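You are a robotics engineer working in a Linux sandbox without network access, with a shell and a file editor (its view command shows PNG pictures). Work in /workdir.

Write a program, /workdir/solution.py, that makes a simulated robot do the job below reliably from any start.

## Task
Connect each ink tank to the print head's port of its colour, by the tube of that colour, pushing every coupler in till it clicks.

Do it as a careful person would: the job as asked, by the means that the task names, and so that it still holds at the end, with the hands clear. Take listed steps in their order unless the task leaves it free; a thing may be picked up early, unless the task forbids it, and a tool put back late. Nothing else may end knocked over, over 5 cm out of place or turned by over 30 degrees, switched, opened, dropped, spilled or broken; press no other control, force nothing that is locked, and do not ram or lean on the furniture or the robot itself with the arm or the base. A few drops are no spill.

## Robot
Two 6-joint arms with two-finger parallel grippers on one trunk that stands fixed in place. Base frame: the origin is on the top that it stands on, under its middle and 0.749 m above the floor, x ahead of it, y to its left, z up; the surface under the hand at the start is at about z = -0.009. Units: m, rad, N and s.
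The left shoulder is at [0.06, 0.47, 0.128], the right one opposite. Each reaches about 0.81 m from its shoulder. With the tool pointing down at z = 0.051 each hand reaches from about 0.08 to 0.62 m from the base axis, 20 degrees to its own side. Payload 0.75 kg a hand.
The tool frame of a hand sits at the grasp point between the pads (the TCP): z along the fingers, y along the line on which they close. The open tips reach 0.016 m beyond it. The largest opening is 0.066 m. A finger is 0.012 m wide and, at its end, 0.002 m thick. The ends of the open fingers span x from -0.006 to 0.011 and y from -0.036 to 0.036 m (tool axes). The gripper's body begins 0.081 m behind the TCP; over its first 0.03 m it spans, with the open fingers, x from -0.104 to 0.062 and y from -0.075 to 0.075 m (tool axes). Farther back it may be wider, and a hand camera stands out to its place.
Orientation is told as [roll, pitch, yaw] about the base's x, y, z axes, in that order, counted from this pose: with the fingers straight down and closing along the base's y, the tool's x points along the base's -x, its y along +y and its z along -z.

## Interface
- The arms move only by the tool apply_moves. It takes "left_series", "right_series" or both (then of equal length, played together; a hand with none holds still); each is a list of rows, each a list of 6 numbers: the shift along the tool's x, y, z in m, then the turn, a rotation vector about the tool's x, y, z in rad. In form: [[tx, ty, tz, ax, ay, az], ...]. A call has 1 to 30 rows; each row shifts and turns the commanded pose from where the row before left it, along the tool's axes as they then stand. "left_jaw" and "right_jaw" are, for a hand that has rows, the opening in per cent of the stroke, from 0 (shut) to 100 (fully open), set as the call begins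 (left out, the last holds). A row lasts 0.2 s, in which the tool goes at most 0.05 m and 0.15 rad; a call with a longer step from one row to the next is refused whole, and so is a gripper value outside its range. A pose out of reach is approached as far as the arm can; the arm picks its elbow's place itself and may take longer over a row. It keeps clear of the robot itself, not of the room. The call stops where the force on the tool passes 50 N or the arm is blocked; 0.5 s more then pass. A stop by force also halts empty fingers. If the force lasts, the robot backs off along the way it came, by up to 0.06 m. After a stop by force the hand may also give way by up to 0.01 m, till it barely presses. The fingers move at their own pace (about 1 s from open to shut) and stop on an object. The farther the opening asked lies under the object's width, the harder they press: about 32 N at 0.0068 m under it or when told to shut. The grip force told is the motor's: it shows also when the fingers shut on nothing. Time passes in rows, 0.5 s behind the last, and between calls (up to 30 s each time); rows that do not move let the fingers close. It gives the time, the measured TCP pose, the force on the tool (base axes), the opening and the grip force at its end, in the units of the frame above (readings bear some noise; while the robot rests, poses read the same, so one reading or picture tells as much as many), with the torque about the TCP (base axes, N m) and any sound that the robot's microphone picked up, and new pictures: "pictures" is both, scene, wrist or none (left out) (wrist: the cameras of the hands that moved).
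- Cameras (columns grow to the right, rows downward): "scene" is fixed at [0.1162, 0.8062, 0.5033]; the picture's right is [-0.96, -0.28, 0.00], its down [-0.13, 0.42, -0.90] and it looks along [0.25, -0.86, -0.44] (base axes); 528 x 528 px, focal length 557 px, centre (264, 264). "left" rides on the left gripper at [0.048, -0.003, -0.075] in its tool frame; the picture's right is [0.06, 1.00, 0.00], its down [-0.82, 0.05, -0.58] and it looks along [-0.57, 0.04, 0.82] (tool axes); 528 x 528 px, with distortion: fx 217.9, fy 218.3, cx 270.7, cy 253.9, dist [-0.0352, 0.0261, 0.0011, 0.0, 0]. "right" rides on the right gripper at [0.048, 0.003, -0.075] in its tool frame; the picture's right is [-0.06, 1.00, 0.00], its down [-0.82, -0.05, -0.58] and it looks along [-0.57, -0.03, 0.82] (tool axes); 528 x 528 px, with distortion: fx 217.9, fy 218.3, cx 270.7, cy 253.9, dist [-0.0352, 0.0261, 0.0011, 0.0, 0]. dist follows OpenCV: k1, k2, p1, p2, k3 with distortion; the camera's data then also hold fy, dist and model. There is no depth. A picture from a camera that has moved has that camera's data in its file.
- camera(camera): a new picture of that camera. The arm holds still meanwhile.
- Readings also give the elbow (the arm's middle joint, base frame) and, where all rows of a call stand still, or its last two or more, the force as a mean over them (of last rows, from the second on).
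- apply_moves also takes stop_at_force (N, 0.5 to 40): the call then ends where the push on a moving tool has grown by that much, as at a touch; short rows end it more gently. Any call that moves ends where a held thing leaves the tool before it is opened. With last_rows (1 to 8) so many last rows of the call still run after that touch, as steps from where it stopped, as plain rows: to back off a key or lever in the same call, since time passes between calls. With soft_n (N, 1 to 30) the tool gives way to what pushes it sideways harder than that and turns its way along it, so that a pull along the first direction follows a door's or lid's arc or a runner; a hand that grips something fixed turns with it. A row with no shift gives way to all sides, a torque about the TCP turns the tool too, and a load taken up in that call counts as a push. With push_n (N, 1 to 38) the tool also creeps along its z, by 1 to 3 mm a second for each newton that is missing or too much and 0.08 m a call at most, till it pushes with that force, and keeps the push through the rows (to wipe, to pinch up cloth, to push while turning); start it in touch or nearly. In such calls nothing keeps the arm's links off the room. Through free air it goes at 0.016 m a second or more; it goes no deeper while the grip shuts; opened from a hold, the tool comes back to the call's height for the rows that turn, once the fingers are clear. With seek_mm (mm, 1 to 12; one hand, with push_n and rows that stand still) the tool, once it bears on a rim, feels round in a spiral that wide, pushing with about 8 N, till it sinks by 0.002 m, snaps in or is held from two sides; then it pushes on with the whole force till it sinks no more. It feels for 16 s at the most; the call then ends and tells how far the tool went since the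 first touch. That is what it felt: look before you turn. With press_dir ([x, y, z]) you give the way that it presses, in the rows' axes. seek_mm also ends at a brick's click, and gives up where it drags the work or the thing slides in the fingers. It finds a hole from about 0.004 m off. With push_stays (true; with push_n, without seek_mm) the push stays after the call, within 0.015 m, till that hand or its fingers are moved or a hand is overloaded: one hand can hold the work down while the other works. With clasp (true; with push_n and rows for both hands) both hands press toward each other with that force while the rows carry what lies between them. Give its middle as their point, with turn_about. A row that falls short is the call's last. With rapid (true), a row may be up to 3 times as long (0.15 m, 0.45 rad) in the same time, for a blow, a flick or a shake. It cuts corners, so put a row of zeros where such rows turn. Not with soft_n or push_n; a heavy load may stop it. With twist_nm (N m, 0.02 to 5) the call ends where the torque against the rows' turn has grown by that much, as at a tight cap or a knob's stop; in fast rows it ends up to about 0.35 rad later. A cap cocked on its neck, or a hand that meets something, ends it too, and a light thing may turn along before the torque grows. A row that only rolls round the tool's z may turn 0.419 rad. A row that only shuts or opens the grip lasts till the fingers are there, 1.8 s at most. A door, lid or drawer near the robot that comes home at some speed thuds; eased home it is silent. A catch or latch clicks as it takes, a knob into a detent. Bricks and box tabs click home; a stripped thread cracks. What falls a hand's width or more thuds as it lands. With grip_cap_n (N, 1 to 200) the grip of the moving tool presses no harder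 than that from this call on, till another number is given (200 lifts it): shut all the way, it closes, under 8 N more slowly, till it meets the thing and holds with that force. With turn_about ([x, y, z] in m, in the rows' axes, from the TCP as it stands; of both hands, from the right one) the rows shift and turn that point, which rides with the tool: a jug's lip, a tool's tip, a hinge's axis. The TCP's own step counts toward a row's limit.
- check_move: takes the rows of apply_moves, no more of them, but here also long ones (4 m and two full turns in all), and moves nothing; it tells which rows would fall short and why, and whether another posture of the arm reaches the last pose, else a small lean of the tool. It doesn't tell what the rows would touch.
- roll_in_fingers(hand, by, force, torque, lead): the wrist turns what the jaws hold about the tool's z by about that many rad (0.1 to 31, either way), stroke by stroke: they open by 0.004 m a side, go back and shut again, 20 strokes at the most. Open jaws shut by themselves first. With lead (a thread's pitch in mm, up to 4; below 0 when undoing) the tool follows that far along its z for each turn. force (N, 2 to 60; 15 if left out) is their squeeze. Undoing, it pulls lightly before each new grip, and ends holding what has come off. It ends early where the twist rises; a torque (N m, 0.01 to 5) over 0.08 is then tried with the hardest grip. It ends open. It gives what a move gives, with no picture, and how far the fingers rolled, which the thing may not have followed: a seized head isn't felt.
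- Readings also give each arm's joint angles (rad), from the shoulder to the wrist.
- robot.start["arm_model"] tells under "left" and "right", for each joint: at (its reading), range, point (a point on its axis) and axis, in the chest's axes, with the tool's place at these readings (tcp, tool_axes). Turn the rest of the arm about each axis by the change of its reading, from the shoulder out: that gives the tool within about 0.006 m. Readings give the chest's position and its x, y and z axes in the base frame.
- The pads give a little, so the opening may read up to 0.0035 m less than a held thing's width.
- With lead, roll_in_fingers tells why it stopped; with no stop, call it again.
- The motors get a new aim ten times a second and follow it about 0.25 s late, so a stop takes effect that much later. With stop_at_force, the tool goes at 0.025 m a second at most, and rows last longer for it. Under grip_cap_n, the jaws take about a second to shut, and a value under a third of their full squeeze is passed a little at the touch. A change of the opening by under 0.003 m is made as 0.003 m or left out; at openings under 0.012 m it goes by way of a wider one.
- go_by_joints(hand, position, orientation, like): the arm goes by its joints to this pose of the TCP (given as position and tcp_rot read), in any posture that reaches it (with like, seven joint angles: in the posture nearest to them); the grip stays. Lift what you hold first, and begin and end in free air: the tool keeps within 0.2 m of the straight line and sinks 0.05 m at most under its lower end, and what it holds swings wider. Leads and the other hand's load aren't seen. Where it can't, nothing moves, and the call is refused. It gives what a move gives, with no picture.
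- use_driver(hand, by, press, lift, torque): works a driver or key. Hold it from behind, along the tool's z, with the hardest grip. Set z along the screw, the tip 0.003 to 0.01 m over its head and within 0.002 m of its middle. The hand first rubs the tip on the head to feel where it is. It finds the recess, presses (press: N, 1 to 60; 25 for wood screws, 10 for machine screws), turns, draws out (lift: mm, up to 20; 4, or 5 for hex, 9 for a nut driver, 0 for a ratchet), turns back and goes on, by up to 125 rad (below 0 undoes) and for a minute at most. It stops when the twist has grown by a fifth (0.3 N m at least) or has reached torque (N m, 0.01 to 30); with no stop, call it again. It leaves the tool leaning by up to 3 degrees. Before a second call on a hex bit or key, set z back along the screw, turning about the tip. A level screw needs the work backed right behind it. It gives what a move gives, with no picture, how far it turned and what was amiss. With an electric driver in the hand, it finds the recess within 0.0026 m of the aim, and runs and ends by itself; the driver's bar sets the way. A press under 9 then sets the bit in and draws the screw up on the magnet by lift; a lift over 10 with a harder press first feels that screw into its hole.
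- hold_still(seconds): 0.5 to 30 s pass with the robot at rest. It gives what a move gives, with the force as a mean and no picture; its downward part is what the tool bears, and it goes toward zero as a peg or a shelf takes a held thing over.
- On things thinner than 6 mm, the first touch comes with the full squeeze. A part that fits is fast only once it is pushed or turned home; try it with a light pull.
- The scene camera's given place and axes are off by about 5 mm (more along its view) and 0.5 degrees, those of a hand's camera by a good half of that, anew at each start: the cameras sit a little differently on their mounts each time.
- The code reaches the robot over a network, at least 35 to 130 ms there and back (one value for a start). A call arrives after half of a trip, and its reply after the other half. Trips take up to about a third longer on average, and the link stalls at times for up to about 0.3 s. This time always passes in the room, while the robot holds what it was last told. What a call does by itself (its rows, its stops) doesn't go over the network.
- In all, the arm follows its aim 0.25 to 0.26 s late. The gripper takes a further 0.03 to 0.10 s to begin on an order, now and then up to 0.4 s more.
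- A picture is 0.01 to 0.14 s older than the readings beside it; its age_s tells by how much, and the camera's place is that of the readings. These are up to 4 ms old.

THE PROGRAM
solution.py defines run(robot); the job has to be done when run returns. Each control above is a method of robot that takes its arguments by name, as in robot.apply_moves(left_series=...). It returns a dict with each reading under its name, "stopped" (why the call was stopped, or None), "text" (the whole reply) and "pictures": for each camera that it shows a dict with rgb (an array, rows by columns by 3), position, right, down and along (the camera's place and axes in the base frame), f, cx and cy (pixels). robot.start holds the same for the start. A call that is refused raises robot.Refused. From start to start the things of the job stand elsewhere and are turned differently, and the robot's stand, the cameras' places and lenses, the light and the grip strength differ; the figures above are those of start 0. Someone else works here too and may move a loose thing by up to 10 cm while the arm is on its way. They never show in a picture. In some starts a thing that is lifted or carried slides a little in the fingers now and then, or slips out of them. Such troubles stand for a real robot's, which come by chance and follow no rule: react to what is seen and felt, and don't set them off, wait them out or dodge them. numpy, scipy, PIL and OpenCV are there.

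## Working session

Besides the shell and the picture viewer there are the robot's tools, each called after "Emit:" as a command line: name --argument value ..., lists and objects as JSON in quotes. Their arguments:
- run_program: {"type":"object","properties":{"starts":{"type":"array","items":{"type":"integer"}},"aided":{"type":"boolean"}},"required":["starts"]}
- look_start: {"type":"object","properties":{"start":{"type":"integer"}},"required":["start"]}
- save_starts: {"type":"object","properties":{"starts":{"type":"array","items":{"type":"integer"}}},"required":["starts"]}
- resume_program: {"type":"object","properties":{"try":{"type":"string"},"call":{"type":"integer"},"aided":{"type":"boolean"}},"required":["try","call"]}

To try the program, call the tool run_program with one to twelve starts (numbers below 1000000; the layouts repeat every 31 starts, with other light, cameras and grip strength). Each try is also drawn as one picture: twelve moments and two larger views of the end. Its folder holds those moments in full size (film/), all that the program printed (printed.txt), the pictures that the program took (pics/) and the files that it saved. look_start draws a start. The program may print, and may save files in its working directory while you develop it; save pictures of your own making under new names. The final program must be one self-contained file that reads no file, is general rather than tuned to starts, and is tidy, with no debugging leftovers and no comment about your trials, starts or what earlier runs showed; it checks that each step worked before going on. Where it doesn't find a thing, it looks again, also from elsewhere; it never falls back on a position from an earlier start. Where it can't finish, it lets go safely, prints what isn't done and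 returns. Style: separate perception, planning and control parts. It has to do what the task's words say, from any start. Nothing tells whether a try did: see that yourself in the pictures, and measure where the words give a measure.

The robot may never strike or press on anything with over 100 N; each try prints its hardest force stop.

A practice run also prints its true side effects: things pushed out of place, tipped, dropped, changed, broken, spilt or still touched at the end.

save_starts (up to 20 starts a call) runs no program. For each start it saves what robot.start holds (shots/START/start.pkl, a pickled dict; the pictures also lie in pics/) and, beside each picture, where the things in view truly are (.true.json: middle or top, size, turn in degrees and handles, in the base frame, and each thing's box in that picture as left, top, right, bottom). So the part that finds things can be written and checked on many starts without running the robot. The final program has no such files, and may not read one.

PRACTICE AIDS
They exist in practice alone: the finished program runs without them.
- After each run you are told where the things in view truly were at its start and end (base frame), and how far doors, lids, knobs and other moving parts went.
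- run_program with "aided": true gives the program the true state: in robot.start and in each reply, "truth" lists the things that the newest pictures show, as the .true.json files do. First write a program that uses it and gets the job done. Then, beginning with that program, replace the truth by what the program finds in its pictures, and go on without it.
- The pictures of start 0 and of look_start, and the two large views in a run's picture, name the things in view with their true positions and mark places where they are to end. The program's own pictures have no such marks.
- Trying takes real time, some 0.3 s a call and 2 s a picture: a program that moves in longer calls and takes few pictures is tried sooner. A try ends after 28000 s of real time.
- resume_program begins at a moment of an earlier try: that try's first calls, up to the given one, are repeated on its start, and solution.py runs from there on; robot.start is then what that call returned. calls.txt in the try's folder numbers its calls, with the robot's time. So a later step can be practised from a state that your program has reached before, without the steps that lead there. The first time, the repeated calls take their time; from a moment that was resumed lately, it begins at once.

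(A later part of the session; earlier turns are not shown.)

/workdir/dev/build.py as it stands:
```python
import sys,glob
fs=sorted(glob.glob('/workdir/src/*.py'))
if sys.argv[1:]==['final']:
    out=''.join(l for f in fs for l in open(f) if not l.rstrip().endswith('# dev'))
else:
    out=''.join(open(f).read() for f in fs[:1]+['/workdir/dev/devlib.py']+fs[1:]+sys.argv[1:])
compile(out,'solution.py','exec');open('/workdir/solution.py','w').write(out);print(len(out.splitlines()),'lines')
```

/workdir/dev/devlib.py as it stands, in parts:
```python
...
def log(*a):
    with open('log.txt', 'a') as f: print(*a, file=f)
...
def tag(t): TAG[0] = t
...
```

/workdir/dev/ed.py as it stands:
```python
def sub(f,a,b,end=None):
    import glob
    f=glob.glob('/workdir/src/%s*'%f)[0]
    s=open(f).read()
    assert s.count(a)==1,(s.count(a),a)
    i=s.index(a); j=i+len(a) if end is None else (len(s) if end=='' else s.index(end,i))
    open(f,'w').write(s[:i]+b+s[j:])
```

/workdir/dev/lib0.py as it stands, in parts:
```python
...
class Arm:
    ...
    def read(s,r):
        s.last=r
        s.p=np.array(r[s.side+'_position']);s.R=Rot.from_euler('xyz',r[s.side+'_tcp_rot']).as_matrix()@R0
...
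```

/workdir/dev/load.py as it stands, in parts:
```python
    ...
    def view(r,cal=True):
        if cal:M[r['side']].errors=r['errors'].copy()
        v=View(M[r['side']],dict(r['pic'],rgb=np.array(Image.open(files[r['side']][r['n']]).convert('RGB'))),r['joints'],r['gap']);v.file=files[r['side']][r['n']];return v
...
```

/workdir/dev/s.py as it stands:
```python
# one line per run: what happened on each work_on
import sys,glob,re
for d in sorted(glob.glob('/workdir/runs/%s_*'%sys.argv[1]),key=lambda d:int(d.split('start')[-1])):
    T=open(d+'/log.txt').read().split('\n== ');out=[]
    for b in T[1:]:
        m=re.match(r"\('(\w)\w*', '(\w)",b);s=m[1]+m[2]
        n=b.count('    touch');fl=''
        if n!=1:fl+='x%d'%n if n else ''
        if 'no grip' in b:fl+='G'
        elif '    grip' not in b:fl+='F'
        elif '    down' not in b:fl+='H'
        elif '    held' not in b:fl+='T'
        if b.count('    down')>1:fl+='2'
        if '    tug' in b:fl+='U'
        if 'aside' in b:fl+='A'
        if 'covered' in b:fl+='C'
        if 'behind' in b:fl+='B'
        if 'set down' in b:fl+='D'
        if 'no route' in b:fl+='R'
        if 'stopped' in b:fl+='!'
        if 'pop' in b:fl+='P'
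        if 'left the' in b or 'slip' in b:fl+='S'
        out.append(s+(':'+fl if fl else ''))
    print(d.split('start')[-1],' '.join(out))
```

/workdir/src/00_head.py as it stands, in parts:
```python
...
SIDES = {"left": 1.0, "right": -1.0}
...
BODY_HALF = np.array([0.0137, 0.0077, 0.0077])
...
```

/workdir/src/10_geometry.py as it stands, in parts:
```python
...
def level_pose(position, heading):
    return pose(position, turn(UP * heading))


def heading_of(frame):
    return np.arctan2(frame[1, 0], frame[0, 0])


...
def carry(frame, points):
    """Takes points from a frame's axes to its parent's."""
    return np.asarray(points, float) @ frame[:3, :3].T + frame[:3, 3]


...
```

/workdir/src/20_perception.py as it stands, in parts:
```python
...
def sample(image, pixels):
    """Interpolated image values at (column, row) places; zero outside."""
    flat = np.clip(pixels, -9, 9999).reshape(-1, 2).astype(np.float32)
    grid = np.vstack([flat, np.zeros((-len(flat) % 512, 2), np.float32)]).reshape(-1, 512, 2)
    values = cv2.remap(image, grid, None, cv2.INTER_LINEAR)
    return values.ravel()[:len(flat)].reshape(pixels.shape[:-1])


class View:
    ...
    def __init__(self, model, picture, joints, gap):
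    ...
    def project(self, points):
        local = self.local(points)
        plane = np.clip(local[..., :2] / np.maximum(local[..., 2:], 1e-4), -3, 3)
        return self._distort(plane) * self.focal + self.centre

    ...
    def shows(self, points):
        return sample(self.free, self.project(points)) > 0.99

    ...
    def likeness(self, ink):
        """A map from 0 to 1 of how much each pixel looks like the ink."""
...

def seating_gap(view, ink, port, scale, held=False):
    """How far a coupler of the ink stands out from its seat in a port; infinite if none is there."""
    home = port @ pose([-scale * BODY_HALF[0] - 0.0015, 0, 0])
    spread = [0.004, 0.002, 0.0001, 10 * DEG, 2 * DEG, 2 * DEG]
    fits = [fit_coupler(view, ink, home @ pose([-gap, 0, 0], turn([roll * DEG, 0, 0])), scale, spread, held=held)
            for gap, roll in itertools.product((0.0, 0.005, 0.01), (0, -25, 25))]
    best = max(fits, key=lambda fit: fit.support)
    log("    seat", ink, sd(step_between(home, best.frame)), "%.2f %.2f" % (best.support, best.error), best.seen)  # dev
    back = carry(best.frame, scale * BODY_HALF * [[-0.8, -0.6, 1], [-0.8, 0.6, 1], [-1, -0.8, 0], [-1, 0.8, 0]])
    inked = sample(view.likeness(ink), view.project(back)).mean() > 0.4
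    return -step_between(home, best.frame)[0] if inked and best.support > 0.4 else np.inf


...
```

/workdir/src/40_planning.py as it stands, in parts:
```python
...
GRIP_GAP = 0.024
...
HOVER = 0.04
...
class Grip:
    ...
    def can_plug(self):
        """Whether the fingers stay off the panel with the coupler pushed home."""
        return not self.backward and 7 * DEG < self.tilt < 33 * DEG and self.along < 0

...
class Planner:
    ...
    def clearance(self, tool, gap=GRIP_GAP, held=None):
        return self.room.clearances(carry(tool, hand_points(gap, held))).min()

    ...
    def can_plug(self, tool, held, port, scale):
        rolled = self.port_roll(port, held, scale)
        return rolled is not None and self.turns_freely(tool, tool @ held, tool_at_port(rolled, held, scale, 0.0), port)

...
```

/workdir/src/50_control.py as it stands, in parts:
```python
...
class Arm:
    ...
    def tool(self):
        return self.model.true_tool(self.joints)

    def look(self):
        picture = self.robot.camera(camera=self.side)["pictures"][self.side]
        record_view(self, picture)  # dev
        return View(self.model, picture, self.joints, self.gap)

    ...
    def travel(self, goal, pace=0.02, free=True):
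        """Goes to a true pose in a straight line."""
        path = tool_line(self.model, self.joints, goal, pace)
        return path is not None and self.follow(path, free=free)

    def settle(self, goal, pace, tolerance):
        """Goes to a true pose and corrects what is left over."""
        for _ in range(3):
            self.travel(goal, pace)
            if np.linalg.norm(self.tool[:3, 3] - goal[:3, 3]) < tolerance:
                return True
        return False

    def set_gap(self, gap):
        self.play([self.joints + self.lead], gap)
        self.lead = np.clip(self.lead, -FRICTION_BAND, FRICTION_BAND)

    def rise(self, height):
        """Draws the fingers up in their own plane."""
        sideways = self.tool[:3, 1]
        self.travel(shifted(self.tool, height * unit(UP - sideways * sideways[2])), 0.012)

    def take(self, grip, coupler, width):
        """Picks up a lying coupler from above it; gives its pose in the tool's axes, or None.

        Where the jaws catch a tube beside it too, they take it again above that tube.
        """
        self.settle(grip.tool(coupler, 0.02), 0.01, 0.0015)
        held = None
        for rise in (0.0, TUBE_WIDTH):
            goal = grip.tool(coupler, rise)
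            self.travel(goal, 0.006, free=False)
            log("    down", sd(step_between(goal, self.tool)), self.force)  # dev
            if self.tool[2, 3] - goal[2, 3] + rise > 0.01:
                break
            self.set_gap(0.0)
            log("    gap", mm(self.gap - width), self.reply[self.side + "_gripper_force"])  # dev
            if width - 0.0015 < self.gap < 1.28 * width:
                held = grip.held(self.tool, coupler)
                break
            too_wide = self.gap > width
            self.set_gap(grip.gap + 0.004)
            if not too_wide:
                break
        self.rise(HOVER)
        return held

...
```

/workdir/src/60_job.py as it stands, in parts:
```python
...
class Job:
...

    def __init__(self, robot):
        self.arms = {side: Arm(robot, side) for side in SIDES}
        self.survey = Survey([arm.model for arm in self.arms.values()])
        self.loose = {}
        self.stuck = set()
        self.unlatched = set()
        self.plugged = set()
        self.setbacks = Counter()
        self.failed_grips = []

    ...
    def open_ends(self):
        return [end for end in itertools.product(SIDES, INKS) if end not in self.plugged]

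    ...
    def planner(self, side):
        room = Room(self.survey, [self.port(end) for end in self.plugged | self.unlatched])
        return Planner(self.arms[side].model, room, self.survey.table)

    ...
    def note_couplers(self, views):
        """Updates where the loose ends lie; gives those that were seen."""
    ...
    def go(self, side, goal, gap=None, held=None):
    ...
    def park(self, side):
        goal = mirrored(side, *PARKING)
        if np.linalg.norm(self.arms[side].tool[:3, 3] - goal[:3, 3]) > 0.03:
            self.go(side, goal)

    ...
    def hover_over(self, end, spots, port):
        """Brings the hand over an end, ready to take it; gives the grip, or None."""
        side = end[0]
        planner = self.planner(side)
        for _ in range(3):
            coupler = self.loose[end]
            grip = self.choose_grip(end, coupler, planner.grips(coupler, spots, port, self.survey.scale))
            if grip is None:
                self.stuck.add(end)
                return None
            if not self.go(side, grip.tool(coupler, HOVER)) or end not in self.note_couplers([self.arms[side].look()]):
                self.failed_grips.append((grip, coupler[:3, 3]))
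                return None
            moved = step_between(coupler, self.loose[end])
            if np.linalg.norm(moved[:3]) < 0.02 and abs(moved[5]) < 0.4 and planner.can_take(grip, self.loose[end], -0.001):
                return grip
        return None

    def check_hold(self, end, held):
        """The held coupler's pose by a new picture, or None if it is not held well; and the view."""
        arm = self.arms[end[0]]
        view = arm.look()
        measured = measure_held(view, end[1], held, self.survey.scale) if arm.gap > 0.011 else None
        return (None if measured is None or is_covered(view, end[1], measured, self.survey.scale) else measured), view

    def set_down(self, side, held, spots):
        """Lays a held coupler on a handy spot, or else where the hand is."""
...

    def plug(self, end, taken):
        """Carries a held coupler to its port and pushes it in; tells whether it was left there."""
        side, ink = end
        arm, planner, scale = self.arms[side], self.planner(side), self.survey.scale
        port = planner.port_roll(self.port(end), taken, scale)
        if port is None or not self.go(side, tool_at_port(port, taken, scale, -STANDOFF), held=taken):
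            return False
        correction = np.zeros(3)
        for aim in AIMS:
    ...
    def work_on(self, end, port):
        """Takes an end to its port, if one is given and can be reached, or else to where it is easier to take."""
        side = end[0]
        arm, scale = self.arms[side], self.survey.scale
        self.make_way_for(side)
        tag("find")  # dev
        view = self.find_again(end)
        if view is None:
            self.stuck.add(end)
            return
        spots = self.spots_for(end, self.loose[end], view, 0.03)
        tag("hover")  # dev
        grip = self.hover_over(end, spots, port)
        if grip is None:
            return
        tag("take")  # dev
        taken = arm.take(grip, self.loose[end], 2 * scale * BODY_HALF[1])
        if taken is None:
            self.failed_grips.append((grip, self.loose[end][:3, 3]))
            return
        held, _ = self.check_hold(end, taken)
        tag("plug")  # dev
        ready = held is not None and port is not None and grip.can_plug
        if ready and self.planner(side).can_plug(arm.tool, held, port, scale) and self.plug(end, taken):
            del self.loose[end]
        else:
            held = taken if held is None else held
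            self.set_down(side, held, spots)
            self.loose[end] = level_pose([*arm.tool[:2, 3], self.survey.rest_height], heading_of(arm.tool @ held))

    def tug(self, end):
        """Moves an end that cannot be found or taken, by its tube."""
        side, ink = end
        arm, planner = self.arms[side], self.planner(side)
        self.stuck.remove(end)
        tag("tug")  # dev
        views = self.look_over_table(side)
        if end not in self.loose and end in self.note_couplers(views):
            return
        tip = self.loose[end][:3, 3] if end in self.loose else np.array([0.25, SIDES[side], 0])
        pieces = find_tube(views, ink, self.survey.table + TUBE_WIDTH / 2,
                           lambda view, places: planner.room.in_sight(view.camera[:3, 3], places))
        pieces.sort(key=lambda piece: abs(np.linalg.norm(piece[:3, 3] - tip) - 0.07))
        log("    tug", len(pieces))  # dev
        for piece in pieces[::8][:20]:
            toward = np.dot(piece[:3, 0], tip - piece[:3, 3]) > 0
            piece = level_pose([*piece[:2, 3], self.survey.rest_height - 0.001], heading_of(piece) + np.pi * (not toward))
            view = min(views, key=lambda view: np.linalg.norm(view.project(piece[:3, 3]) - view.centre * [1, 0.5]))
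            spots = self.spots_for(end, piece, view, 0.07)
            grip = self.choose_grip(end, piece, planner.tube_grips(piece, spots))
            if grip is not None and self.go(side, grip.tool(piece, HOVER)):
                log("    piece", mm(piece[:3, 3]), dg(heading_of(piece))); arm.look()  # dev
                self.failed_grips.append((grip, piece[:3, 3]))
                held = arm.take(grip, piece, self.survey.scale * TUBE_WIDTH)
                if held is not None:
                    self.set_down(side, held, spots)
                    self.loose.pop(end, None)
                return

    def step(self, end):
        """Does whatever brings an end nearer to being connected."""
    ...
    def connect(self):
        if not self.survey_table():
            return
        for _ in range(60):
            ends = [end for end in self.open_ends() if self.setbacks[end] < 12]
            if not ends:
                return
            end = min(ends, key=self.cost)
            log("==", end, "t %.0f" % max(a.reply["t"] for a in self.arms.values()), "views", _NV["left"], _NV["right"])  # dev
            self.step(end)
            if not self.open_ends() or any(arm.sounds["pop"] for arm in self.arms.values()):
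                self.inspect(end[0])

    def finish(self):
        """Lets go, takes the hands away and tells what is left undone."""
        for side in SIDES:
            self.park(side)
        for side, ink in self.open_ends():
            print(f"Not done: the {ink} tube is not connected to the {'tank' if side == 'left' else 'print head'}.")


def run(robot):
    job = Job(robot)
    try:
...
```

View /workdir/view/m.png

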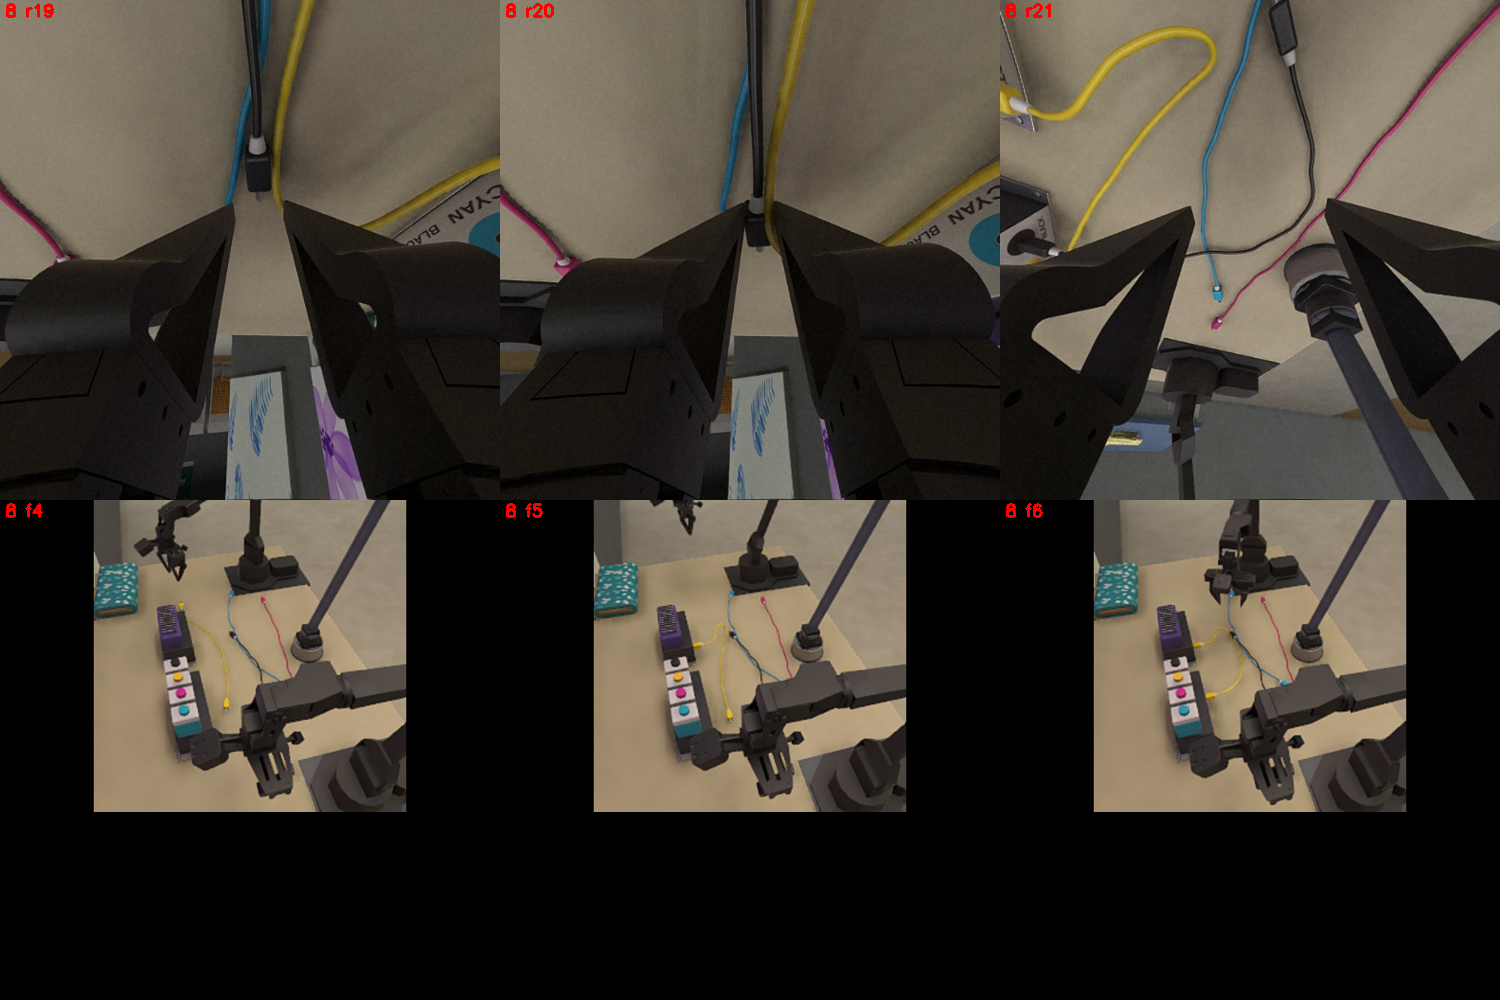

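```bash
cd /workdir && cat > /tmp/e.py <<'EOF'
exec(open('dev/ed.py').read())
sub('50','''    def take(self, grip, coupler, width):
        """Picks up a lying coupler from above it; gives its pose in the tool's axes, or None.

        Where the jaws catch a tube beside it too, they take it again above that tube.
        """
        self.settle(grip.tool(coupler, 0.02), 0.01, 0.0015)
''','''    def take(self, grip, coupler, width, crowded=False):
        """Picks up a lying coupler from above it; gives its pose in the tool's axes, or None.

        In a `crowded` place the fingers come down shut and part the hanging tubes as they open.
        Where they catch a lying tube too, they take the coupler again above that tube.
        """
        if crowded:
            self.set_gap(0.0)
            self.travel(grip.tool(coupler, 0.018), 0.008)
            self.set_gap(grip.gap)
        self.settle(grip.tool(coupler, 0.018), 0.01, 0.0015)
''')
sub('60','''        """Brings the hand over an end, ready to take it; gives the grip, or None."""''','''        """Brings the hand over an end, ready to take it; gives the grip and the view from there, or None."""''')
sub('60','''            if not self.go(side, grip.tool(coupler, HOVER)) or end not in self.note_couplers([self.arms[side].look()]):
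''','''            view = self.arms[side].look() if self.go(side, grip.tool(coupler, HOVER)) else None
            if view is None or end not in self.note_couplers([view]):
''')
sub('60','''-0.001):
                return grip
''','''-0.001):
                return grip, view
''')
sub('60','''        grip = self.hover_over(end, spots, port)
        if grip is None:
            return
        tag("take")  # dev
        taken = arm.take(grip, self.loose[end], 2 * scale * BODY_HALF[1])
        if taken is None:
            self.failed_grips.append((grip, self.loose[end][:3, 3]))
            return
        held, _ = self.check_hold(end, taken)
''','''        ready = self.hover_over(end, spots, port)
        if ready is None:
            return
        tag("take")  # dev
        (grip, view), coupler = ready, self.loose[end]
        crowded = any(other[1] != end[1] and is_beside(view, other[1], coupler) for other in self.plugged)
        if crowded: log("    crowded")  # dev
        taken = arm.take(grip, coupler, 2 * scale * BODY_HALF[1], crowded)
        if taken is None:
            self.failed_grips.append((grip, coupler[:3, 3]))
            return
        held, _ = self.check_hold(end, taken)
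''')
sub('60','''        ready = held is not None and port is not None and grip.can_plug
''','''        sound = held is not None and port is not None and grip.can_plug
        if sound and self.planner(side).can_plug(arm.tool, held, port, scale) and self.plug(end, taken):
            del self.loose[end]
            return
        self.set_down(side, taken if held is None else held, spots)
        self.loose[end] = level_pose([*arm.tool[:2, 3], self.survey.rest_height], heading_of(arm.tool @ taken))
        if crowded:
            # A tube that was dragged along clings to the pad till it is slack again.
            self.go(side, grip.tool(coupler, HOVER))

''','    def tug(self')
sub('20','''def seating_gap(''','''def is_beside(view, ink, coupler):
    """Whether a tube of the ink shows where the fingers come down on a lying coupler."""
    points = carry(coupler, 0.001 * np.array([[x, y, 12] for x in (-12, -4, 4) for y in range(-16, 17, 2)]))
    return np.any(view.shows(points) & (sample(view.likeness(ink), view.project(points)) > 0.6))


def seating_gap(''')
sub('60','''            self.step(end)
            if not self.open_ends()''','''            try:
                self.step(end)
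            except self.robot.Refused:
                log("    refused")  # dev
                self.setbacks[end] += 1
                self.let_go()
            if not self.open_ends()''')
sub('60','''    def __init__(self, robot):
''','''    def __init__(self, robot):
        self.robot = robot
''')
sub('60','''    def plug(self, end, taken):''','''    def let_go(self):
        """Frees both hands: on the spot at a panel, elsewhere by laying down what they hold."""
        for side, arm in self.arms.items():
            if arm.gap < GRIP_GAP - 0.003:
                if self.planner(side).clearance(arm.tool) > 0.03:
                    self.set_down(side, None, [])
                else:
                    arm.set_gap(GRIP_GAP)
                    arm.rise(HOVER)

    def plug(self, end, taken):''')
sub('60','''        for side in SIDES:
            self.park(side)
        for side, ink in self.open_ends():
            print(f"Not done: the {ink} tube is not connected to the {'tank' if side == 'left' else 'print head'}.")
''','''        for side, ink in self.open_ends():
            print(f"Not done: the {ink} tube is not connected to the {'tank' if side == 'left' else 'print head'}.")
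        self.let_go()
        for side in SIDES:
            self.park(side)
''')
sub('60','"""Lets go, takes the hands away and tells what is left undone."""','"""Tells what is left undone, lets go and takes the hands away."""')
s=open('dev/s.py').read().replace("        if 'covered' in b","        if 'crowded' in b:fl+='c'\n        if 'covered' in b");open('dev/s.py','w').write(s)
EOF
python /tmp/e.py && python dev/build.py
```

```text
1771 lines
```

Emit:
run_program --starts '[5,6,7,8,9,12,13,14]' --aided true

```text
start 5: the program ran to its end; ended at 551 s after 281 calls; force stops 0; side effects: none; picture: runs/016_start5/film.png
truly, at the start (base frame, m): magenta ink tube middle [0.07, -0.02, -0.004]; magenta coupler middle [0.088, 0.24, 0.0], turned 76.0 degrees; magenta coupler middle [0.111, -0.267, 0.0], turned -127.0 degrees; black ink tube middle [0.167, 0.091, -0.004]; black coupler middle [0.238, 0.339, 0.0], turned 127.0 degrees; black coupler middle [0.162, -0.154, 0.0], turned -120.0 degrees; cyan ink tube middle [0.277, 0.193, -0.003]; cyan coupler middle [0.321, 0.439, 0.0], turned -133.0 degrees; cyan coupler middle [0.187, -0.051, 0.0], turned -13.0 degrees; yellow ink tube middle [0.252, 0.021, -0.003]; yellow coupler middle [0.271, 0.277, 0.0], turned -83.0 degrees; yellow coupler middle [0.204, -0.234, 0.0], turned -90.0 degrees; leaf print fabric bolt middle [0.599, -0.41, 0.017], turned -1.0 degrees
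truly, at the end (base frame, m): magenta ink tube middle [0.246, 0.079, 0.026]; magenta coupler middle [0.334, 0.276, 0.039], turned 117.0 degrees; magenta coupler middle [0.344, -0.111, 0.039], turned -95.0 degrees; black ink tube middle [0.215, 0.058, 0.015]; black coupler middle [0.337, 0.175, 0.039], turned 44.0 degrees; black coupler middle [0.342, -0.07, 0.039], turned -47.0 degrees; cyan ink tube middle [0.235, 0.147, 0.017]; cyan coupler middle [0.331, 0.327, 0.039], turned 122.0 degrees; cyan coupler middle [0.342, -0.028, 0.039], turned 98.0 degrees; yellow ink tube middle [0.211, 0.104, 0.011]; yellow coupler middle [0.334, 0.225, 0.038], turned -24.0 degrees; yellow coupler middle [0.341, 0.013, 0.039], turned 97.0 degrees; leaf print fabric bolt middle [0.599, -0.41, 0.017], turned -1.0 degrees; table sign middle [0.581, 0.63, 0.041], turned -74.0 degrees

start 6: the program ran to its end; ended at 515 s after 271 calls; force stops 0; side effects: none; picture: runs/016_start6/film.png
truly, at the start (base frame, m): magenta ink tube middle [0.121, 0.011, 0.0]; magenta coupler middle [0.203, 0.236, 0.005], turned 147.0 degrees; magenta coupler middle [0.092, -0.211, 0.005], turned 174.0 degrees; black ink tube middle [0.304, 0.187, 0.0]; black coupler middle [0.315, 0.448, 0.005], turned 81.0 degrees; black coupler middle [0.22, -0.057, 0.005], turned 55.0 degrees; cyan ink tube middle [0.334, -0.005, 0.002]; cyan coupler middle [0.255, 0.242, 0.005], turned -101.0 degrees; cyan coupler middle [0.398, -0.256, 0.005], turned 129.0 degrees; yellow ink tube middle [0.347, 0.057, 0.003]; yellow coupler middle [0.386, 0.312, 0.005], turned 81.0 degrees; yellow coupler middle [0.326, -0.192, 0.005], turned -71.0 degrees
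truly, at the end (base frame, m): magenta ink tube middle [0.357, 0.075, 0.033]; magenta coupler middle [0.442, 0.275, 0.046], turned 173.0 degrees; magenta coupler middle [0.453, -0.117, 0.046], turned -41.0 degrees; black ink tube middle [0.324, 0.052, 0.019]; black coupler middle [0.446, 0.168, 0.046], turned 90.0 degrees; black coupler middle [0.452, -0.074, 0.046], turned -121.0 degrees; cyan ink tube middle [0.347, 0.143, 0.021]; cyan coupler middle [0.442, 0.329, 0.046], turned 117.0 degrees; cyan coupler middle [0.451, -0.03, 0.046], turned 170.0 degrees; yellow ink tube middle [0.323, 0.094, 0.019]; yellow coupler middle [0.445, 0.222, 0.046], turned 64.0 degrees; yellow coupler middle [0.45, 0.014, 0.046], turned -89.0 degrees

start 7: the program ran to its end; ended at 557 s after 302 calls; force stops 0; side effects: none; picture: runs/016_start7/film.png
truly, at the start (base frame, m): magenta ink tube middle [0.215, 0.202, -0.004]; magenta coupler middle [0.302, 0.451, 0.001], turned -150.0 degrees; magenta coupler middle [0.137, -0.051, 0.001], turned 32.0 degrees; black ink tube middle [0.216, 0.082, -0.003]; black coupler middle [0.222, 0.346, 0.001], turned -86.0 degrees; black coupler middle [0.205, -0.182, 0.001], turned 89.0 degrees; cyan ink tube middle [0.261, 0.011, -0.004]; cyan coupler middle [0.404, 0.22, 0.001], turned -145.0 degrees; cyan coupler middle [0.215, -0.242, 0.001], turned 83.0 degrees; yellow ink tube middle [0.349, 0.016, -0.004]; yellow coupler middle [0.388, 0.277, 0.001], turned 83.0 degrees; yellow coupler middle [0.33, -0.246, 0.001], turned 95.0 degrees
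truly, at the end (base frame, m): magenta ink tube middle [0.308, 0.104, 0.029]; magenta coupler middle [0.419, 0.289, 0.041], turned 115.0 degrees; magenta coupler middle [0.38, -0.101, 0.041], turned 153.0 degrees; black ink tube middle [0.27, 0.069, 0.015]; black coupler middle [0.408, 0.183, 0.041], turned 110.0 degrees; cyan ink tube middle [0.303, 0.172, 0.016]; cyan coupler middle [0.425, 0.342, 0.041], turned 79.0 degrees; cyan coupler middle [0.388, -0.014, 0.041], turned 137.0 degrees; yellow ink tube middle [0.294, 0.169, 0.016]; yellow coupler middle [0.413, 0.236, 0.041], turned 79.0 degrees; yellow coupler middle [0.393, 0.03, 0.041], turned -99.0 degrees; leaf print fabric bolt middle [0.598, -0.426, 0.018], turned -9.0 degrees

start 8: the program ran to its end; ended at 563 s after 289 calls; force stops 0; side effects: none; picture: runs/016_start8/film.png
truly, at the start (base frame, m): magenta ink tube middle [0.076, -0.035, 0.0]; magenta coupler middle [0.085, 0.228, 0.005], turned 69.0 degrees; magenta coupler middle [0.067, -0.299, 0.005], turned 92.0 degrees; black ink tube middle [0.193, 0.122, 0.002]; black coupler middle [0.195, 0.384, 0.005], turned 5.0 degrees; black coupler middle [0.228, -0.135, 0.005], turned -71.0 degrees; cyan ink tube middle [0.197, -0.117, 0.0]; cyan coupler middle [0.119, 0.127, 0.005], turned 117.0 degrees; cyan coupler middle [0.177, -0.372, 0.005], turned 30.0 degrees; yellow ink tube middle [0.312, -0.102, 0.0]; yellow coupler middle [0.31, 0.153, 0.005], turned 61.0 degrees; yellow coupler middle [0.382, -0.346, 0.005], turned 41.0 degrees
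truly, at the end (base frame, m): magenta ink tube middle [0.266, -0.009, 0.032]; magenta coupler middle [0.353, 0.19, 0.045], turned 177.0 degrees; magenta coupler middle [0.363, -0.2, 0.044], turned 174.0 degrees; black ink tube middle [0.234, -0.046, 0.018]; black coupler middle [0.355, 0.086, 0.044], turned 55.0 degrees; black coupler middle [0.362, -0.157, 0.044], turned 139.0 degrees; cyan ink tube middle [0.256, 0.049, 0.024]; cyan coupler middle [0.351, 0.242, 0.044], turned 63.0 degrees; cyan coupler middle [0.361, -0.115, 0.044], turned -148.0 degrees; yellow ink tube middle [0.242, 0.026, 0.019]; yellow coupler middle [0.354, 0.138, 0.044], turned -89.0 degrees; yellow coupler middle [0.36, -0.072, 0.045], turned 40.0 degrees; table sign middle [0.601, 0.543, 0.046], turned -74.0 degrees; leaf print fabric bolt middle [0.619, -0.497, 0.023], turned -1.0 degrees

start 9: the program ran to its end; ended at 521 s after 285 calls; force stops 0; side effects: none; picture: runs/016_start9/film.png
truly, at the start (base frame, m): magenta ink tube middle [0.357, 0.058, 0.002]; magenta coupler middle [0.295, 0.314, 0.006], turned 75.0 degrees; magenta coupler middle [0.436, -0.19, 0.006], turned -86.0 degrees; black ink tube middle [0.391, -0.144, 0.001]; black coupler middle [0.435, 0.098, 0.006], turned -32.0 degrees; black coupler middle [0.401, -0.391, 0.006], turned -149.0 degrees; cyan ink tube middle [0.306, -0.093, 0.001]; cyan coupler middle [0.314, 0.165, 0.006], turned -65.0 degrees; cyan coupler middle [0.274, -0.355, 0.006], turned 27.0 degrees; yellow ink tube middle [0.366, -0.01, 0.002]; yellow coupler middle [0.432, 0.244, 0.006], turned 40.0 degrees; yellow coupler middle [0.325, -0.271, 0.006], turned 92.0 degrees
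truly, at the end (base frame, m): magenta ink tube middle [0.357, -0.021, 0.025]; magenta coupler middle [0.452, 0.174, 0.046], turned 2.0 degrees; magenta coupler middle [0.441, -0.217, 0.047], turned -61.0 degrees; black ink tube middle [0.322, -0.064, 0.019]; black coupler middle [0.449, 0.068, 0.046], turned -40.0 degrees; black coupler middle [0.442, -0.174, 0.047], turned -4.0 degrees; cyan ink tube middle [0.346, 0.055, 0.029]; cyan coupler middle [0.454, 0.228, 0.046], turned 31.0 degrees; cyan coupler middle [0.444, -0.13, 0.046], turned 72.0 degrees; yellow ink tube middle [0.318, 0.018, 0.02]; yellow coupler middle [0.451, 0.121, 0.046], turned 58.0 degrees; yellow coupler middle [0.445, -0.087, 0.046], turned 148.0 degrees; leaf print fabric bolt middle [0.682, -0.527, 0.022], turned -5.0 degrees

start 12: the program ran to its end; ended at 524 s after 271 calls; force stops 0; side effects: none; picture: runs/016_start12/film.png
truly, at the start (base frame, m): magenta ink tube middle [0.257, -0.015, -0.004]; magenta coupler middle [0.165, 0.231, 0.0], turned -64.0 degrees; magenta coupler middle [0.336, -0.267, 0.0], turned 101.0 degrees; black ink tube middle [0.223, 0.142, -0.005]; black coupler middle [0.196, 0.404, 0.0], turned 103.0 degrees; black coupler middle [0.263, -0.118, 0.0], turned 126.0 degrees; cyan ink tube middle [0.284, 0.088, -0.005]; cyan coupler middle [0.251, 0.349, 0.0], turned 74.0 degrees; cyan coupler middle [0.35, -0.168, 0.0], turned 98.0 degrees; yellow ink tube middle [0.259, 0.006, -0.003]; yellow coupler middle [0.268, 0.266, 0.0], turned -107.0 degrees; yellow coupler middle [0.307, -0.253, 0.0], turned 99.0 degrees
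truly, at the end (base frame, m): magenta ink tube middle [0.305, 0.067, 0.019]; magenta coupler middle [0.374, 0.274, 0.041], turned 153.0 degrees; magenta coupler middle [0.42, -0.117, 0.041], turned 120.0 degrees; black ink tube middle [0.275, 0.027, 0.015]; black coupler middle [0.386, 0.166, 0.041], turned 86.0 degrees; black coupler middle [0.414, -0.073, 0.041], turned 81.0 degrees; cyan ink tube middle [0.293, 0.14, 0.013]; cyan coupler middle [0.367, 0.327, 0.041], turned 64.0 degrees; cyan coupler middle [0.409, -0.029, 0.041], turned 138.0 degrees; yellow ink tube middle [0.288, 0.075, 0.017]; yellow coupler middle [0.38, 0.22, 0.041], turned 1.0 degrees; yellow coupler middle [0.404, 0.015, 0.041], turned 86.0 degrees; table sign middle [0.591, 0.647, 0.041], turned -69.0 degrees

start 13: the program ran to its end; ended at 579 s after 299 calls; force stops 0; side effects: none; picture: runs/016_start13/film.png
truly, at the start (base frame, m): magenta ink tube middle [0.267, 0.198, 0.004]; magenta coupler middle [0.264, 0.462, 0.007], turned 80.0 degrees; magenta coupler middle [0.26, -0.066, 0.007], turned 91.0 degrees; black ink tube middle [0.113, -0.065, 0.003]; black coupler middle [0.226, 0.165, 0.007], turned 34.0 degrees; black coupler middle [0.119, -0.312, 0.007], turned -115.0 degrees; cyan ink tube middle [0.262, -0.065, 0.005]; cyan coupler middle [0.312, 0.191, 0.007], turned 160.0 degrees; cyan coupler middle [0.199, -0.317, 0.007], turned -2.0 degrees; yellow ink tube middle [0.356, 0.031, 0.003]; yellow coupler middle [0.392, 0.29, 0.007], turned 87.0 degrees; yellow coupler middle [0.323, -0.228, 0.007], turned 97.0 degrees
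truly, at the end (base frame, m): magenta ink tube middle [0.307, 0.052, 0.03]; magenta coupler middle [0.392, 0.251, 0.047], turned 64.0 degrees; magenta coupler middle [0.404, -0.139, 0.047], turned 111.0 degrees; black ink tube middle [0.272, 0.021, 0.026]; black coupler middle [0.395, 0.147, 0.047], turned 156.0 degrees; black coupler middle [0.402, -0.097, 0.047], turned 23.0 degrees; cyan ink tube middle [0.308, 0.105, 0.039]; cyan coupler middle [0.39, 0.302, 0.047], turned 49.0 degrees; cyan coupler middle [0.4, -0.054, 0.046], turned 165.0 degrees; yellow ink tube middle [0.269, 0.083, 0.018]; yellow coupler middle [0.393, 0.199, 0.047], turned -25.0 degrees; yellow coupler middle [0.4, -0.011, 0.047], turned 128.0 degrees; leaf print fabric bolt middle [0.661, -0.435, 0.072], turned 29.0 degrees; table sign middle [0.638, 0.605, 0.048], turned -74.0 degrees

start 14: the program ran to its end; ended at 728 s after 404 calls; force stops 0; side effects: none; picture: runs/016_start14/film.png
truly, at the start (base frame, m): magenta ink tube middle [0.14, -0.131, -0.003]; magenta coupler middle [0.031, 0.103, 0.001], turned 163.0 degrees; magenta coupler middle [0.282, -0.328, 0.002], turned -74.0 degrees; black ink tube middle [0.173, -0.04, -0.003]; black coupler middle [0.182, 0.214, 0.001], turned -6.0 degrees; black coupler middle [0.231, -0.295, 0.001], turned -82.0 degrees; cyan ink tube middle [0.332, -0.088, -0.003]; cyan coupler middle [0.284, 0.169, 0.002], turned -75.0 degrees; cyan coupler middle [0.313, -0.347, 0.001], turned 58.0 degrees; yellow ink tube middle [0.332, 0.035, -0.003]; yellow coupler middle [0.221, 0.272, 0.001], turned -87.0 degrees; yellow coupler middle [0.413, -0.214, 0.001], turned 81.0 degrees
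truly, at the end (base frame, m): magenta ink tube middle [0.301, 0.003, 0.029]; magenta coupler middle [0.368, 0.211, 0.041], turned 152.0 degrees; magenta coupler middle [0.411, -0.175, 0.04], turned -156.0 degrees; black ink tube middle [0.27, -0.033, 0.014]; black coupler middle [0.38, 0.109, 0.04], turned 44.0 degrees; black coupler middle [0.407, -0.133, 0.04], turned 115.0 degrees; cyan ink tube middle [0.283, 0.067, 0.016]; cyan coupler middle [0.362, 0.263, 0.04], turned 1.0 degrees; cyan coupler middle [0.403, -0.091, 0.04], turned 152.0 degrees; yellow ink tube middle [0.274, 0.042, 0.016]; yellow coupler middle [0.373, 0.161, 0.04], turned -84.0 degrees; yellow coupler middle [0.398, -0.05, 0.041], turned 95.0 degrees; table sign middle [0.584, 0.585, 0.045], turned -70.0 degrees
```

```bash
cd /workdir && python dev/s.py 016; cat runs/016_*/printed.txt | head
```

```text
5 rc:B ly:c ry lb lc:c rb rm lm
6 ly ry rc lc lb rb rm:c lm:c
7 ry rc lc:c ly:B rb lb lm rm:cB rm:FB
8 ry ly lb rb rc:c lc:c rm:c lm
9 lb ly:c ry:c lm rm:x2c rb rc:c lc
12 rc lc ly ry rm lm lb rb
13 ry rc rm ly:D ly lc:c lm rb lb
14 ry:D ry:B rc lc ly:T ly lb rb:B!S rb:FB rm lm:!S lm:F lm:TU lm:c
```

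Emit:
run_program --starts '[15,16,17,18,19,21,22,23]' --aided true

```text
start 15: the program ran to its end; ended at 594 s after 322 calls; force stops 0; side effects: none; picture: runs/017_start15/film.png
truly, at the start (base frame, m): magenta ink tube middle [0.086, -0.027, 0.001]; magenta coupler middle [0.128, 0.226, 0.005], turned -120.0 degrees; magenta coupler middle [0.077, -0.284, 0.005], turned 100.0 degrees; black ink tube middle [0.299, -0.011, 0.001]; black coupler middle [0.348, 0.244, 0.005], turned 107.0 degrees; black coupler middle [0.234, -0.265, 0.005], turned 92.0 degrees; cyan ink tube middle [0.175, 0.105, 0.001]; cyan coupler middle [0.238, 0.356, 0.005], turned -43.0 degrees; cyan coupler middle [0.172, -0.157, 0.005], turned 97.0 degrees; yellow ink tube middle [0.3, 0.12, 0.002]; yellow coupler middle [0.322, 0.381, 0.005], turned 64.0 degrees; yellow coupler middle [0.33, -0.141, 0.005], turned -67.0 degrees
truly, at the end (base frame, m): magenta ink tube middle [0.273, 0.08, 0.034]; magenta coupler middle [0.376, 0.272, 0.047], turned -142.0 degrees; magenta coupler middle [0.354, -0.12, 0.047], turned 46.0 degrees; black ink tube middle [0.238, 0.053, 0.019]; black coupler middle [0.37, 0.164, 0.046], turned 81.0 degrees; black coupler middle [0.356, -0.077, 0.047], turned 101.0 degrees; cyan ink tube middle [0.265, 0.145, 0.028]; cyan coupler middle [0.379, 0.326, 0.046], turned 41.0 degrees; cyan coupler middle [0.358, -0.033, 0.046], turned 156.0 degrees; yellow ink tube middle [0.237, 0.116, 0.019]; yellow coupler middle [0.372, 0.218, 0.046], turned 6.0 degrees; yellow coupler middle [0.361, 0.011, 0.046], turned 114.0 degrees; leaf print fabric bolt middle [0.587, -0.435, 0.021], turned -6.0 degrees; table sign middle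 [0.654, 0.603, 0.049], turned -79.0 degrees

start 16: the program ran to its end; ended at 560 s after 286 calls; force stops 0; side effects: none; picture: runs/017_start16/film.png
truly, at the start (base frame, m): magenta ink tube middle [0.169, -0.008, -0.002]; magenta coupler middle [0.123, 0.249, 0.002], turned 98.0 degrees; magenta coupler middle [0.203, -0.269, 0.002], turned 110.0 degrees; black ink tube middle [0.316, 0.182, -0.001]; black coupler middle [0.248, 0.438, 0.002], turned -9.0 degrees; black coupler middle [0.383, -0.073, 0.003], turned -76.0 degrees; cyan ink tube middle [0.252, 0.085, -0.002]; cyan coupler middle [0.231, 0.343, 0.002], turned 89.0 degrees; cyan coupler middle [0.205, -0.171, 0.002], turned 138.0 degrees; yellow ink tube middle [0.355, 0.015, -0.002]; yellow coupler middle [0.368, 0.279, 0.002], turned 106.0 degrees; yellow coupler middle [0.341, -0.249, 0.002], turned 83.0 degrees
truly, at the end (base frame, m): magenta ink tube middle [0.297, 0.083, 0.031]; magenta coupler middle [0.376, 0.286, 0.043], turned -140.0 degrees; magenta coupler middle [0.404, -0.103, 0.043], turned 84.0 degrees; black ink tube middle [0.266, 0.062, 0.016]; black coupler middle [0.382, 0.182, 0.042], turned 41.0 degrees; black coupler middle [0.401, -0.06, 0.042], turned 154.0 degrees; cyan ink tube middle [0.282, 0.151, 0.026]; cyan coupler middle [0.372, 0.34, 0.043], turned 161.0 degrees; cyan coupler middle [0.397, -0.017, 0.043], turned 122.0 degrees; yellow ink tube middle [0.27, 0.09, 0.016]; yellow coupler middle [0.38, 0.234, 0.042], turned 90.0 degrees; yellow coupler middle [0.394, 0.026, 0.042], turned -90.0 degrees; table sign middle [0.609, 0.651, 0.043], turned -72.0 degrees; leaf print fabric bolt middle [0.674, -0.387, 0.021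], turned 1.0 degrees

start 17: the program ran to its end; ended at 651 s after 355 calls; force stops 0; side effects: none; picture: runs/017_start17/film.png
truly, at the start (base frame, m): magenta ink tube middle [0.15, 0.097, -0.003]; magenta coupler middle [0.2, 0.353, 0.001], turned 5.0 degrees; magenta coupler middle [0.15, -0.16, 0.001], turned 115.0 degrees; black ink tube middle [0.271, 0.067, -0.003]; black coupler middle [0.258, 0.326, 0.006], turned 135.0 degrees; black coupler middle [0.28, -0.192, 0.001], turned 119.0 degrees; cyan ink tube middle [0.367, 0.238, -0.003]; cyan coupler middle [0.363, 0.5, 0.001], turned 78.0 degrees; cyan coupler middle [0.403, -0.02, 0.001], turned 108.0 degrees; yellow ink tube middle [0.327, 0.157, -0.002]; yellow coupler middle [0.22, 0.37, 0.003], turned 14.0 degrees; yellow coupler middle [0.376, -0.096, 0.002], turned -175.0 degrees
truly, at the end (base frame, m): magenta ink tube middle [0.329, 0.171, 0.025]; magenta coupler middle [0.397, 0.376, 0.04], turned -168.0 degrees; magenta coupler middle [0.441, -0.009, 0.04], turned -7.0 degrees; black ink tube middle [0.297, 0.135, 0.018]; black coupler middle [0.408, 0.275, 0.04], turned 45.0 degrees; black coupler middle [0.437, 0.032, 0.04], turned -84.0 degrees; cyan ink tube middle [0.312, 0.237, 0.013]; cyan coupler middle [0.39, 0.427, 0.04], turned 57.0 degrees; cyan coupler middle [0.431, 0.074, 0.04], turned -87.0 degrees; yellow ink tube middle [0.297, 0.194, 0.013]; yellow coupler middle [0.403, 0.326, 0.04], turned -80.0 degrees; yellow coupler middle [0.426, 0.115, 0.04], turned -84.0 degrees

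start 18: the program ran to its end; ended at 504 s after 260 calls; force stops 0; side effects: none; picture: runs/017_start18/film.png
truly, at the start (base frame, m): magenta ink tube middle [0.249, 0.238, -0.006]; magenta coupler middle [0.271, 0.502, -0.002], turned 71.0 degrees; magenta coupler middle [0.228, -0.026, -0.002], turned 89.0 degrees; black ink tube middle [0.194, 0.028, -0.006]; black coupler middle [0.137, 0.287, -0.002], turned 103.0 degrees; black coupler middle [0.251, -0.231, -0.002], turned 106.0 degrees; cyan ink tube middle [0.357, 0.179, -0.005]; cyan coupler middle [0.279, 0.432, -0.002], turned 79.0 degrees; cyan coupler middle [0.437, -0.073, -0.002], turned 157.0 degrees; yellow ink tube middle [0.332, 0.154, -0.005]; yellow coupler middle [0.377, 0.408, -0.002], turned -68.0 degrees; yellow coupler middle [0.304, -0.108, -0.002], turned 103.0 degrees; table sign middle [0.625, 0.706, 0.04], turned -70.0 degrees
truly, at the end (base frame, m): magenta ink tube middle [0.333, 0.128, 0.025]; magenta coupler middle [0.402, 0.335, 0.04], turned -38.0 degrees; magenta coupler middle [0.443, -0.057, 0.04], turned 16.0 degrees; black ink tube middle [0.299, 0.089, 0.017]; black coupler middle [0.413, 0.227, 0.041], turned 99.0 degrees; black coupler middle [0.437, -0.013, 0.04], turned 72.0 degrees; cyan ink tube middle [0.313, 0.198, 0.018]; cyan coupler middle [0.396, 0.389, 0.04], turned 13.0 degrees; cyan coupler middle [0.433, 0.032, 0.04], turned 98.0 degrees; yellow ink tube middle [0.295, 0.145, 0.012]; yellow coupler middle [0.407, 0.281, 0.04], turned 94.0 degrees; yellow coupler middle [0.429, 0.076, 0.04], turned -84.0 degrees

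start 19: the program ran to its end; ended at 544 s after 290 calls; force stops 0; side effects: none; picture: runs/017_start19/film.png
truly, at the start (base frame, m): magenta ink tube middle [0.198, 0.035, -0.006]; magenta coupler middle [0.091, 0.274, -0.001], turned 96.0 degrees; magenta coupler middle [0.25, -0.221, -0.001], turned 87.0 degrees; black ink tube middle [0.118, -0.095, -0.005]; black coupler middle [0.24, 0.112, -0.001], turned -147.0 degrees; black coupler middle [0.176, -0.31, -0.001], turned -176.0 degrees; cyan ink tube middle [0.426, -0.104, -0.006]; cyan coupler middle [0.45, 0.159, -0.001], turned 74.0 degrees; cyan coupler middle [0.41, -0.367, -0.001], turned 82.0 degrees; yellow ink tube middle [0.415, 0.058, -0.005]; yellow coupler middle [0.425, 0.316, -0.001], turned -71.0 degrees; yellow coupler middle [0.374, -0.197, -0.001], turned -91.0 degrees
truly, at the end (base frame, m): magenta ink tube middle [0.35, -0.004, 0.024]; magenta coupler middle [0.451, 0.187, 0.038], turned 83.0 degrees; magenta coupler middle [0.433, -0.201, 0.038], turned -7.0 degrees; black ink tube middle [0.316, -0.038, 0.012]; black coupler middle [0.447, 0.085, 0.038], turned 65.0 degrees; black coupler middle [0.435, -0.159, 0.038], turned 57.0 degrees; cyan ink tube middle [0.344, 0.062, 0.012]; cyan coupler middle [0.454, 0.239, 0.038], turned 45.0 degrees; cyan coupler middle [0.437, -0.117, 0.038], turned 157.0 degrees; yellow ink tube middle [0.319, 0.051, 0.01]; yellow coupler middle [0.449, 0.136, 0.038], turned 48.0 degrees; yellow coupler middle [0.439, -0.075, 0.038], turned -126.0 degrees; leaf print fabric bolt middle [0.666, -0.516, 0.064], turned -72.0 degrees

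start 21: the program ran to its end; ended at 544 s after 275 calls; force stops 0; side effects: none; picture: runs/017_start21/film.png
truly, at the start (base frame, m): magenta ink tube middle [0.202, 0.057, -0.002]; magenta coupler middle [0.13, 0.278, 0.002], turned 155.0 degrees; magenta coupler middle [0.145, -0.191, 0.002], turned -104.0 degrees; black ink tube middle [0.185, -0.051, -0.003]; black coupler middle [0.11, 0.203, 0.002], turned 105.0 degrees; black coupler middle [0.26, -0.304, 0.002], turned 110.0 degrees; cyan ink tube middle [0.269, 0.148, -0.003]; cyan coupler middle [0.306, 0.41, 0.002], turned 68.0 degrees; cyan coupler middle [0.235, -0.114, 0.002], turned 78.0 degrees; yellow ink tube middle [0.303, 0.0, -0.003]; yellow coupler middle [0.351, 0.257, 0.002], turned 57.0 degrees; yellow coupler middle [0.313, -0.261, 0.002], turned 108.0 degrees
truly, at the end (base frame, m): magenta ink tube middle [0.314, 0.049, 0.024]; magenta coupler middle [0.384, 0.254, 0.043], turned 151.0 degrees; magenta coupler middle [0.417, -0.137, 0.043], turned 38.0 degrees; black ink tube middle [0.278, 0.01, 0.017]; black coupler middle [0.394, 0.147, 0.043], turned -24.0 degrees; black coupler middle [0.414, -0.093, 0.042], turned 145.0 degrees; cyan ink tube middle [0.295, 0.117, 0.015]; cyan coupler middle [0.38, 0.308, 0.042], turned 21.0 degrees; cyan coupler middle [0.41, -0.05, 0.042], turned -172.0 degrees; yellow ink tube middle [0.268, 0.086, 0.016]; yellow coupler middle [0.389, 0.201, 0.042], turned 65.0 degrees; yellow coupler middle [0.406, -0.006, 0.042], turned 152.0 degrees; table sign middle [0.615, 0.62, 0.042], turned -71.0 degrees; leaf print fabric bolt middle [0.691, -0.417, 0.021], turned 2.0 degrees

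start 22: the program ran to its end; ended at 568 s after 292 calls; force stops 0; side effects: none; picture: runs/017_start22/film.png
truly, at the start (base frame, m): magenta ink tube middle [0.2, -0.052, -0.007]; magenta coupler middle [0.123, 0.195, -0.002], turned 102.0 degrees; magenta coupler middle [0.186, -0.308, -0.002], turned 60.0 degrees; black ink tube middle [0.265, 0.177, -0.007]; black coupler middle [0.268, 0.439, -0.002], turned 97.0 degrees; black coupler middle [0.237, -0.085, -0.002], turned 87.0 degrees; cyan ink tube middle [0.139, -0.04, -0.006]; cyan coupler middle [0.228, 0.201, -0.002], turned -79.0 degrees; yellow ink tube middle [0.321, -0.058, -0.007]; yellow coupler middle [0.368, 0.195, -0.002], turned 47.0 degrees; yellow coupler middle [0.366, -0.31, -0.002], turned 90.0 degrees
truly, at the end (base frame, m): magenta ink tube middle [0.287, 0.036, 0.025]; magenta coupler middle [0.371, 0.236, 0.037], turned 11.0 degrees; magenta coupler middle [0.386, -0.154, 0.037], turned 167.0 degrees; black ink tube middle [0.255, 0.004, 0.011]; black coupler middle [0.375, 0.131, 0.037], turned 49.0 degrees; black coupler middle [0.385, -0.112, 0.038], turned 117.0 degrees; cyan ink tube middle [0.275, 0.095, 0.017]; cyan coupler middle [0.37, 0.288, 0.037], turned 7.0 degrees; cyan coupler middle [0.383, -0.069, 0.037], turned 151.0 degrees; yellow ink tube middle [0.26, 0.074, 0.012]; yellow coupler middle [0.373, 0.184, 0.037], turned -88.0 degrees; yellow coupler middle [0.381, -0.026, 0.038], turned 66.0 degrees; table sign middle [0.616, 0.591, 0.038], turned -74.0 degrees; leaf print fabric bolt middle [0.646, -0.448, 0.016], turned -1.0 degrees

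start 23: the program ran to its end; ended at 670 s after 335 calls; force stops 0; side effects: none; picture: runs/017_start23/film.png
truly, at the start (base frame, m): magenta ink tube middle [0.171, 0.011, -0.001]; magenta coupler middle [0.21, 0.271, 0.004], turned 77.0 degrees; magenta coupler middle [0.125, -0.249, 0.004], turned 87.0 degrees; black ink tube middle [0.323, 0.154, -0.001]; black coupler middle [0.255, 0.409, 0.004], turned 143.0 degrees; black coupler middle [0.385, -0.103, 0.004], turned 106.0 degrees; cyan ink tube middle [0.289, 0.071, -0.001]; cyan coupler middle [0.271, 0.329, 0.004], turned 81.0 degrees; cyan coupler middle [0.332, -0.181, 0.004], turned 123.0 degrees; yellow ink tube middle [0.318, 0.067, 0.004]; yellow coupler middle [0.351, 0.289, 0.004], turned -145.0 degrees; yellow coupler middle [0.426, -0.157, 0.004], turned -69.0 degrees
truly, at the end (base frame, m): magenta ink tube middle [0.311, 0.073, 0.031]; magenta coupler middle [0.386, 0.277, 0.044], turned 43.0 degrees; magenta coupler middle [0.42, -0.113, 0.044], turned -86.0 degrees; black ink tube middle [0.282, 0.037, 0.016]; black coupler middle [0.395, 0.171, 0.044], turned 69.0 degrees; black coupler middle [0.416, -0.07, 0.044], turned 101.0 degrees; cyan ink tube middle [0.294, 0.139, 0.021]; cyan coupler middle [0.382, 0.329, 0.044], turned -83.0 degrees; cyan coupler middle [0.412, -0.027, 0.044], turned 148.0 degrees; yellow ink tube middle [0.28, 0.08, 0.019]; yellow coupler middle [0.391, 0.224, 0.044], turned 32.0 degrees; yellow coupler middle [0.409, 0.016, 0.044], turned 70.0 degrees; table sign middle [0.614, 0.644, 0.048], turned -71.0 degrees
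```

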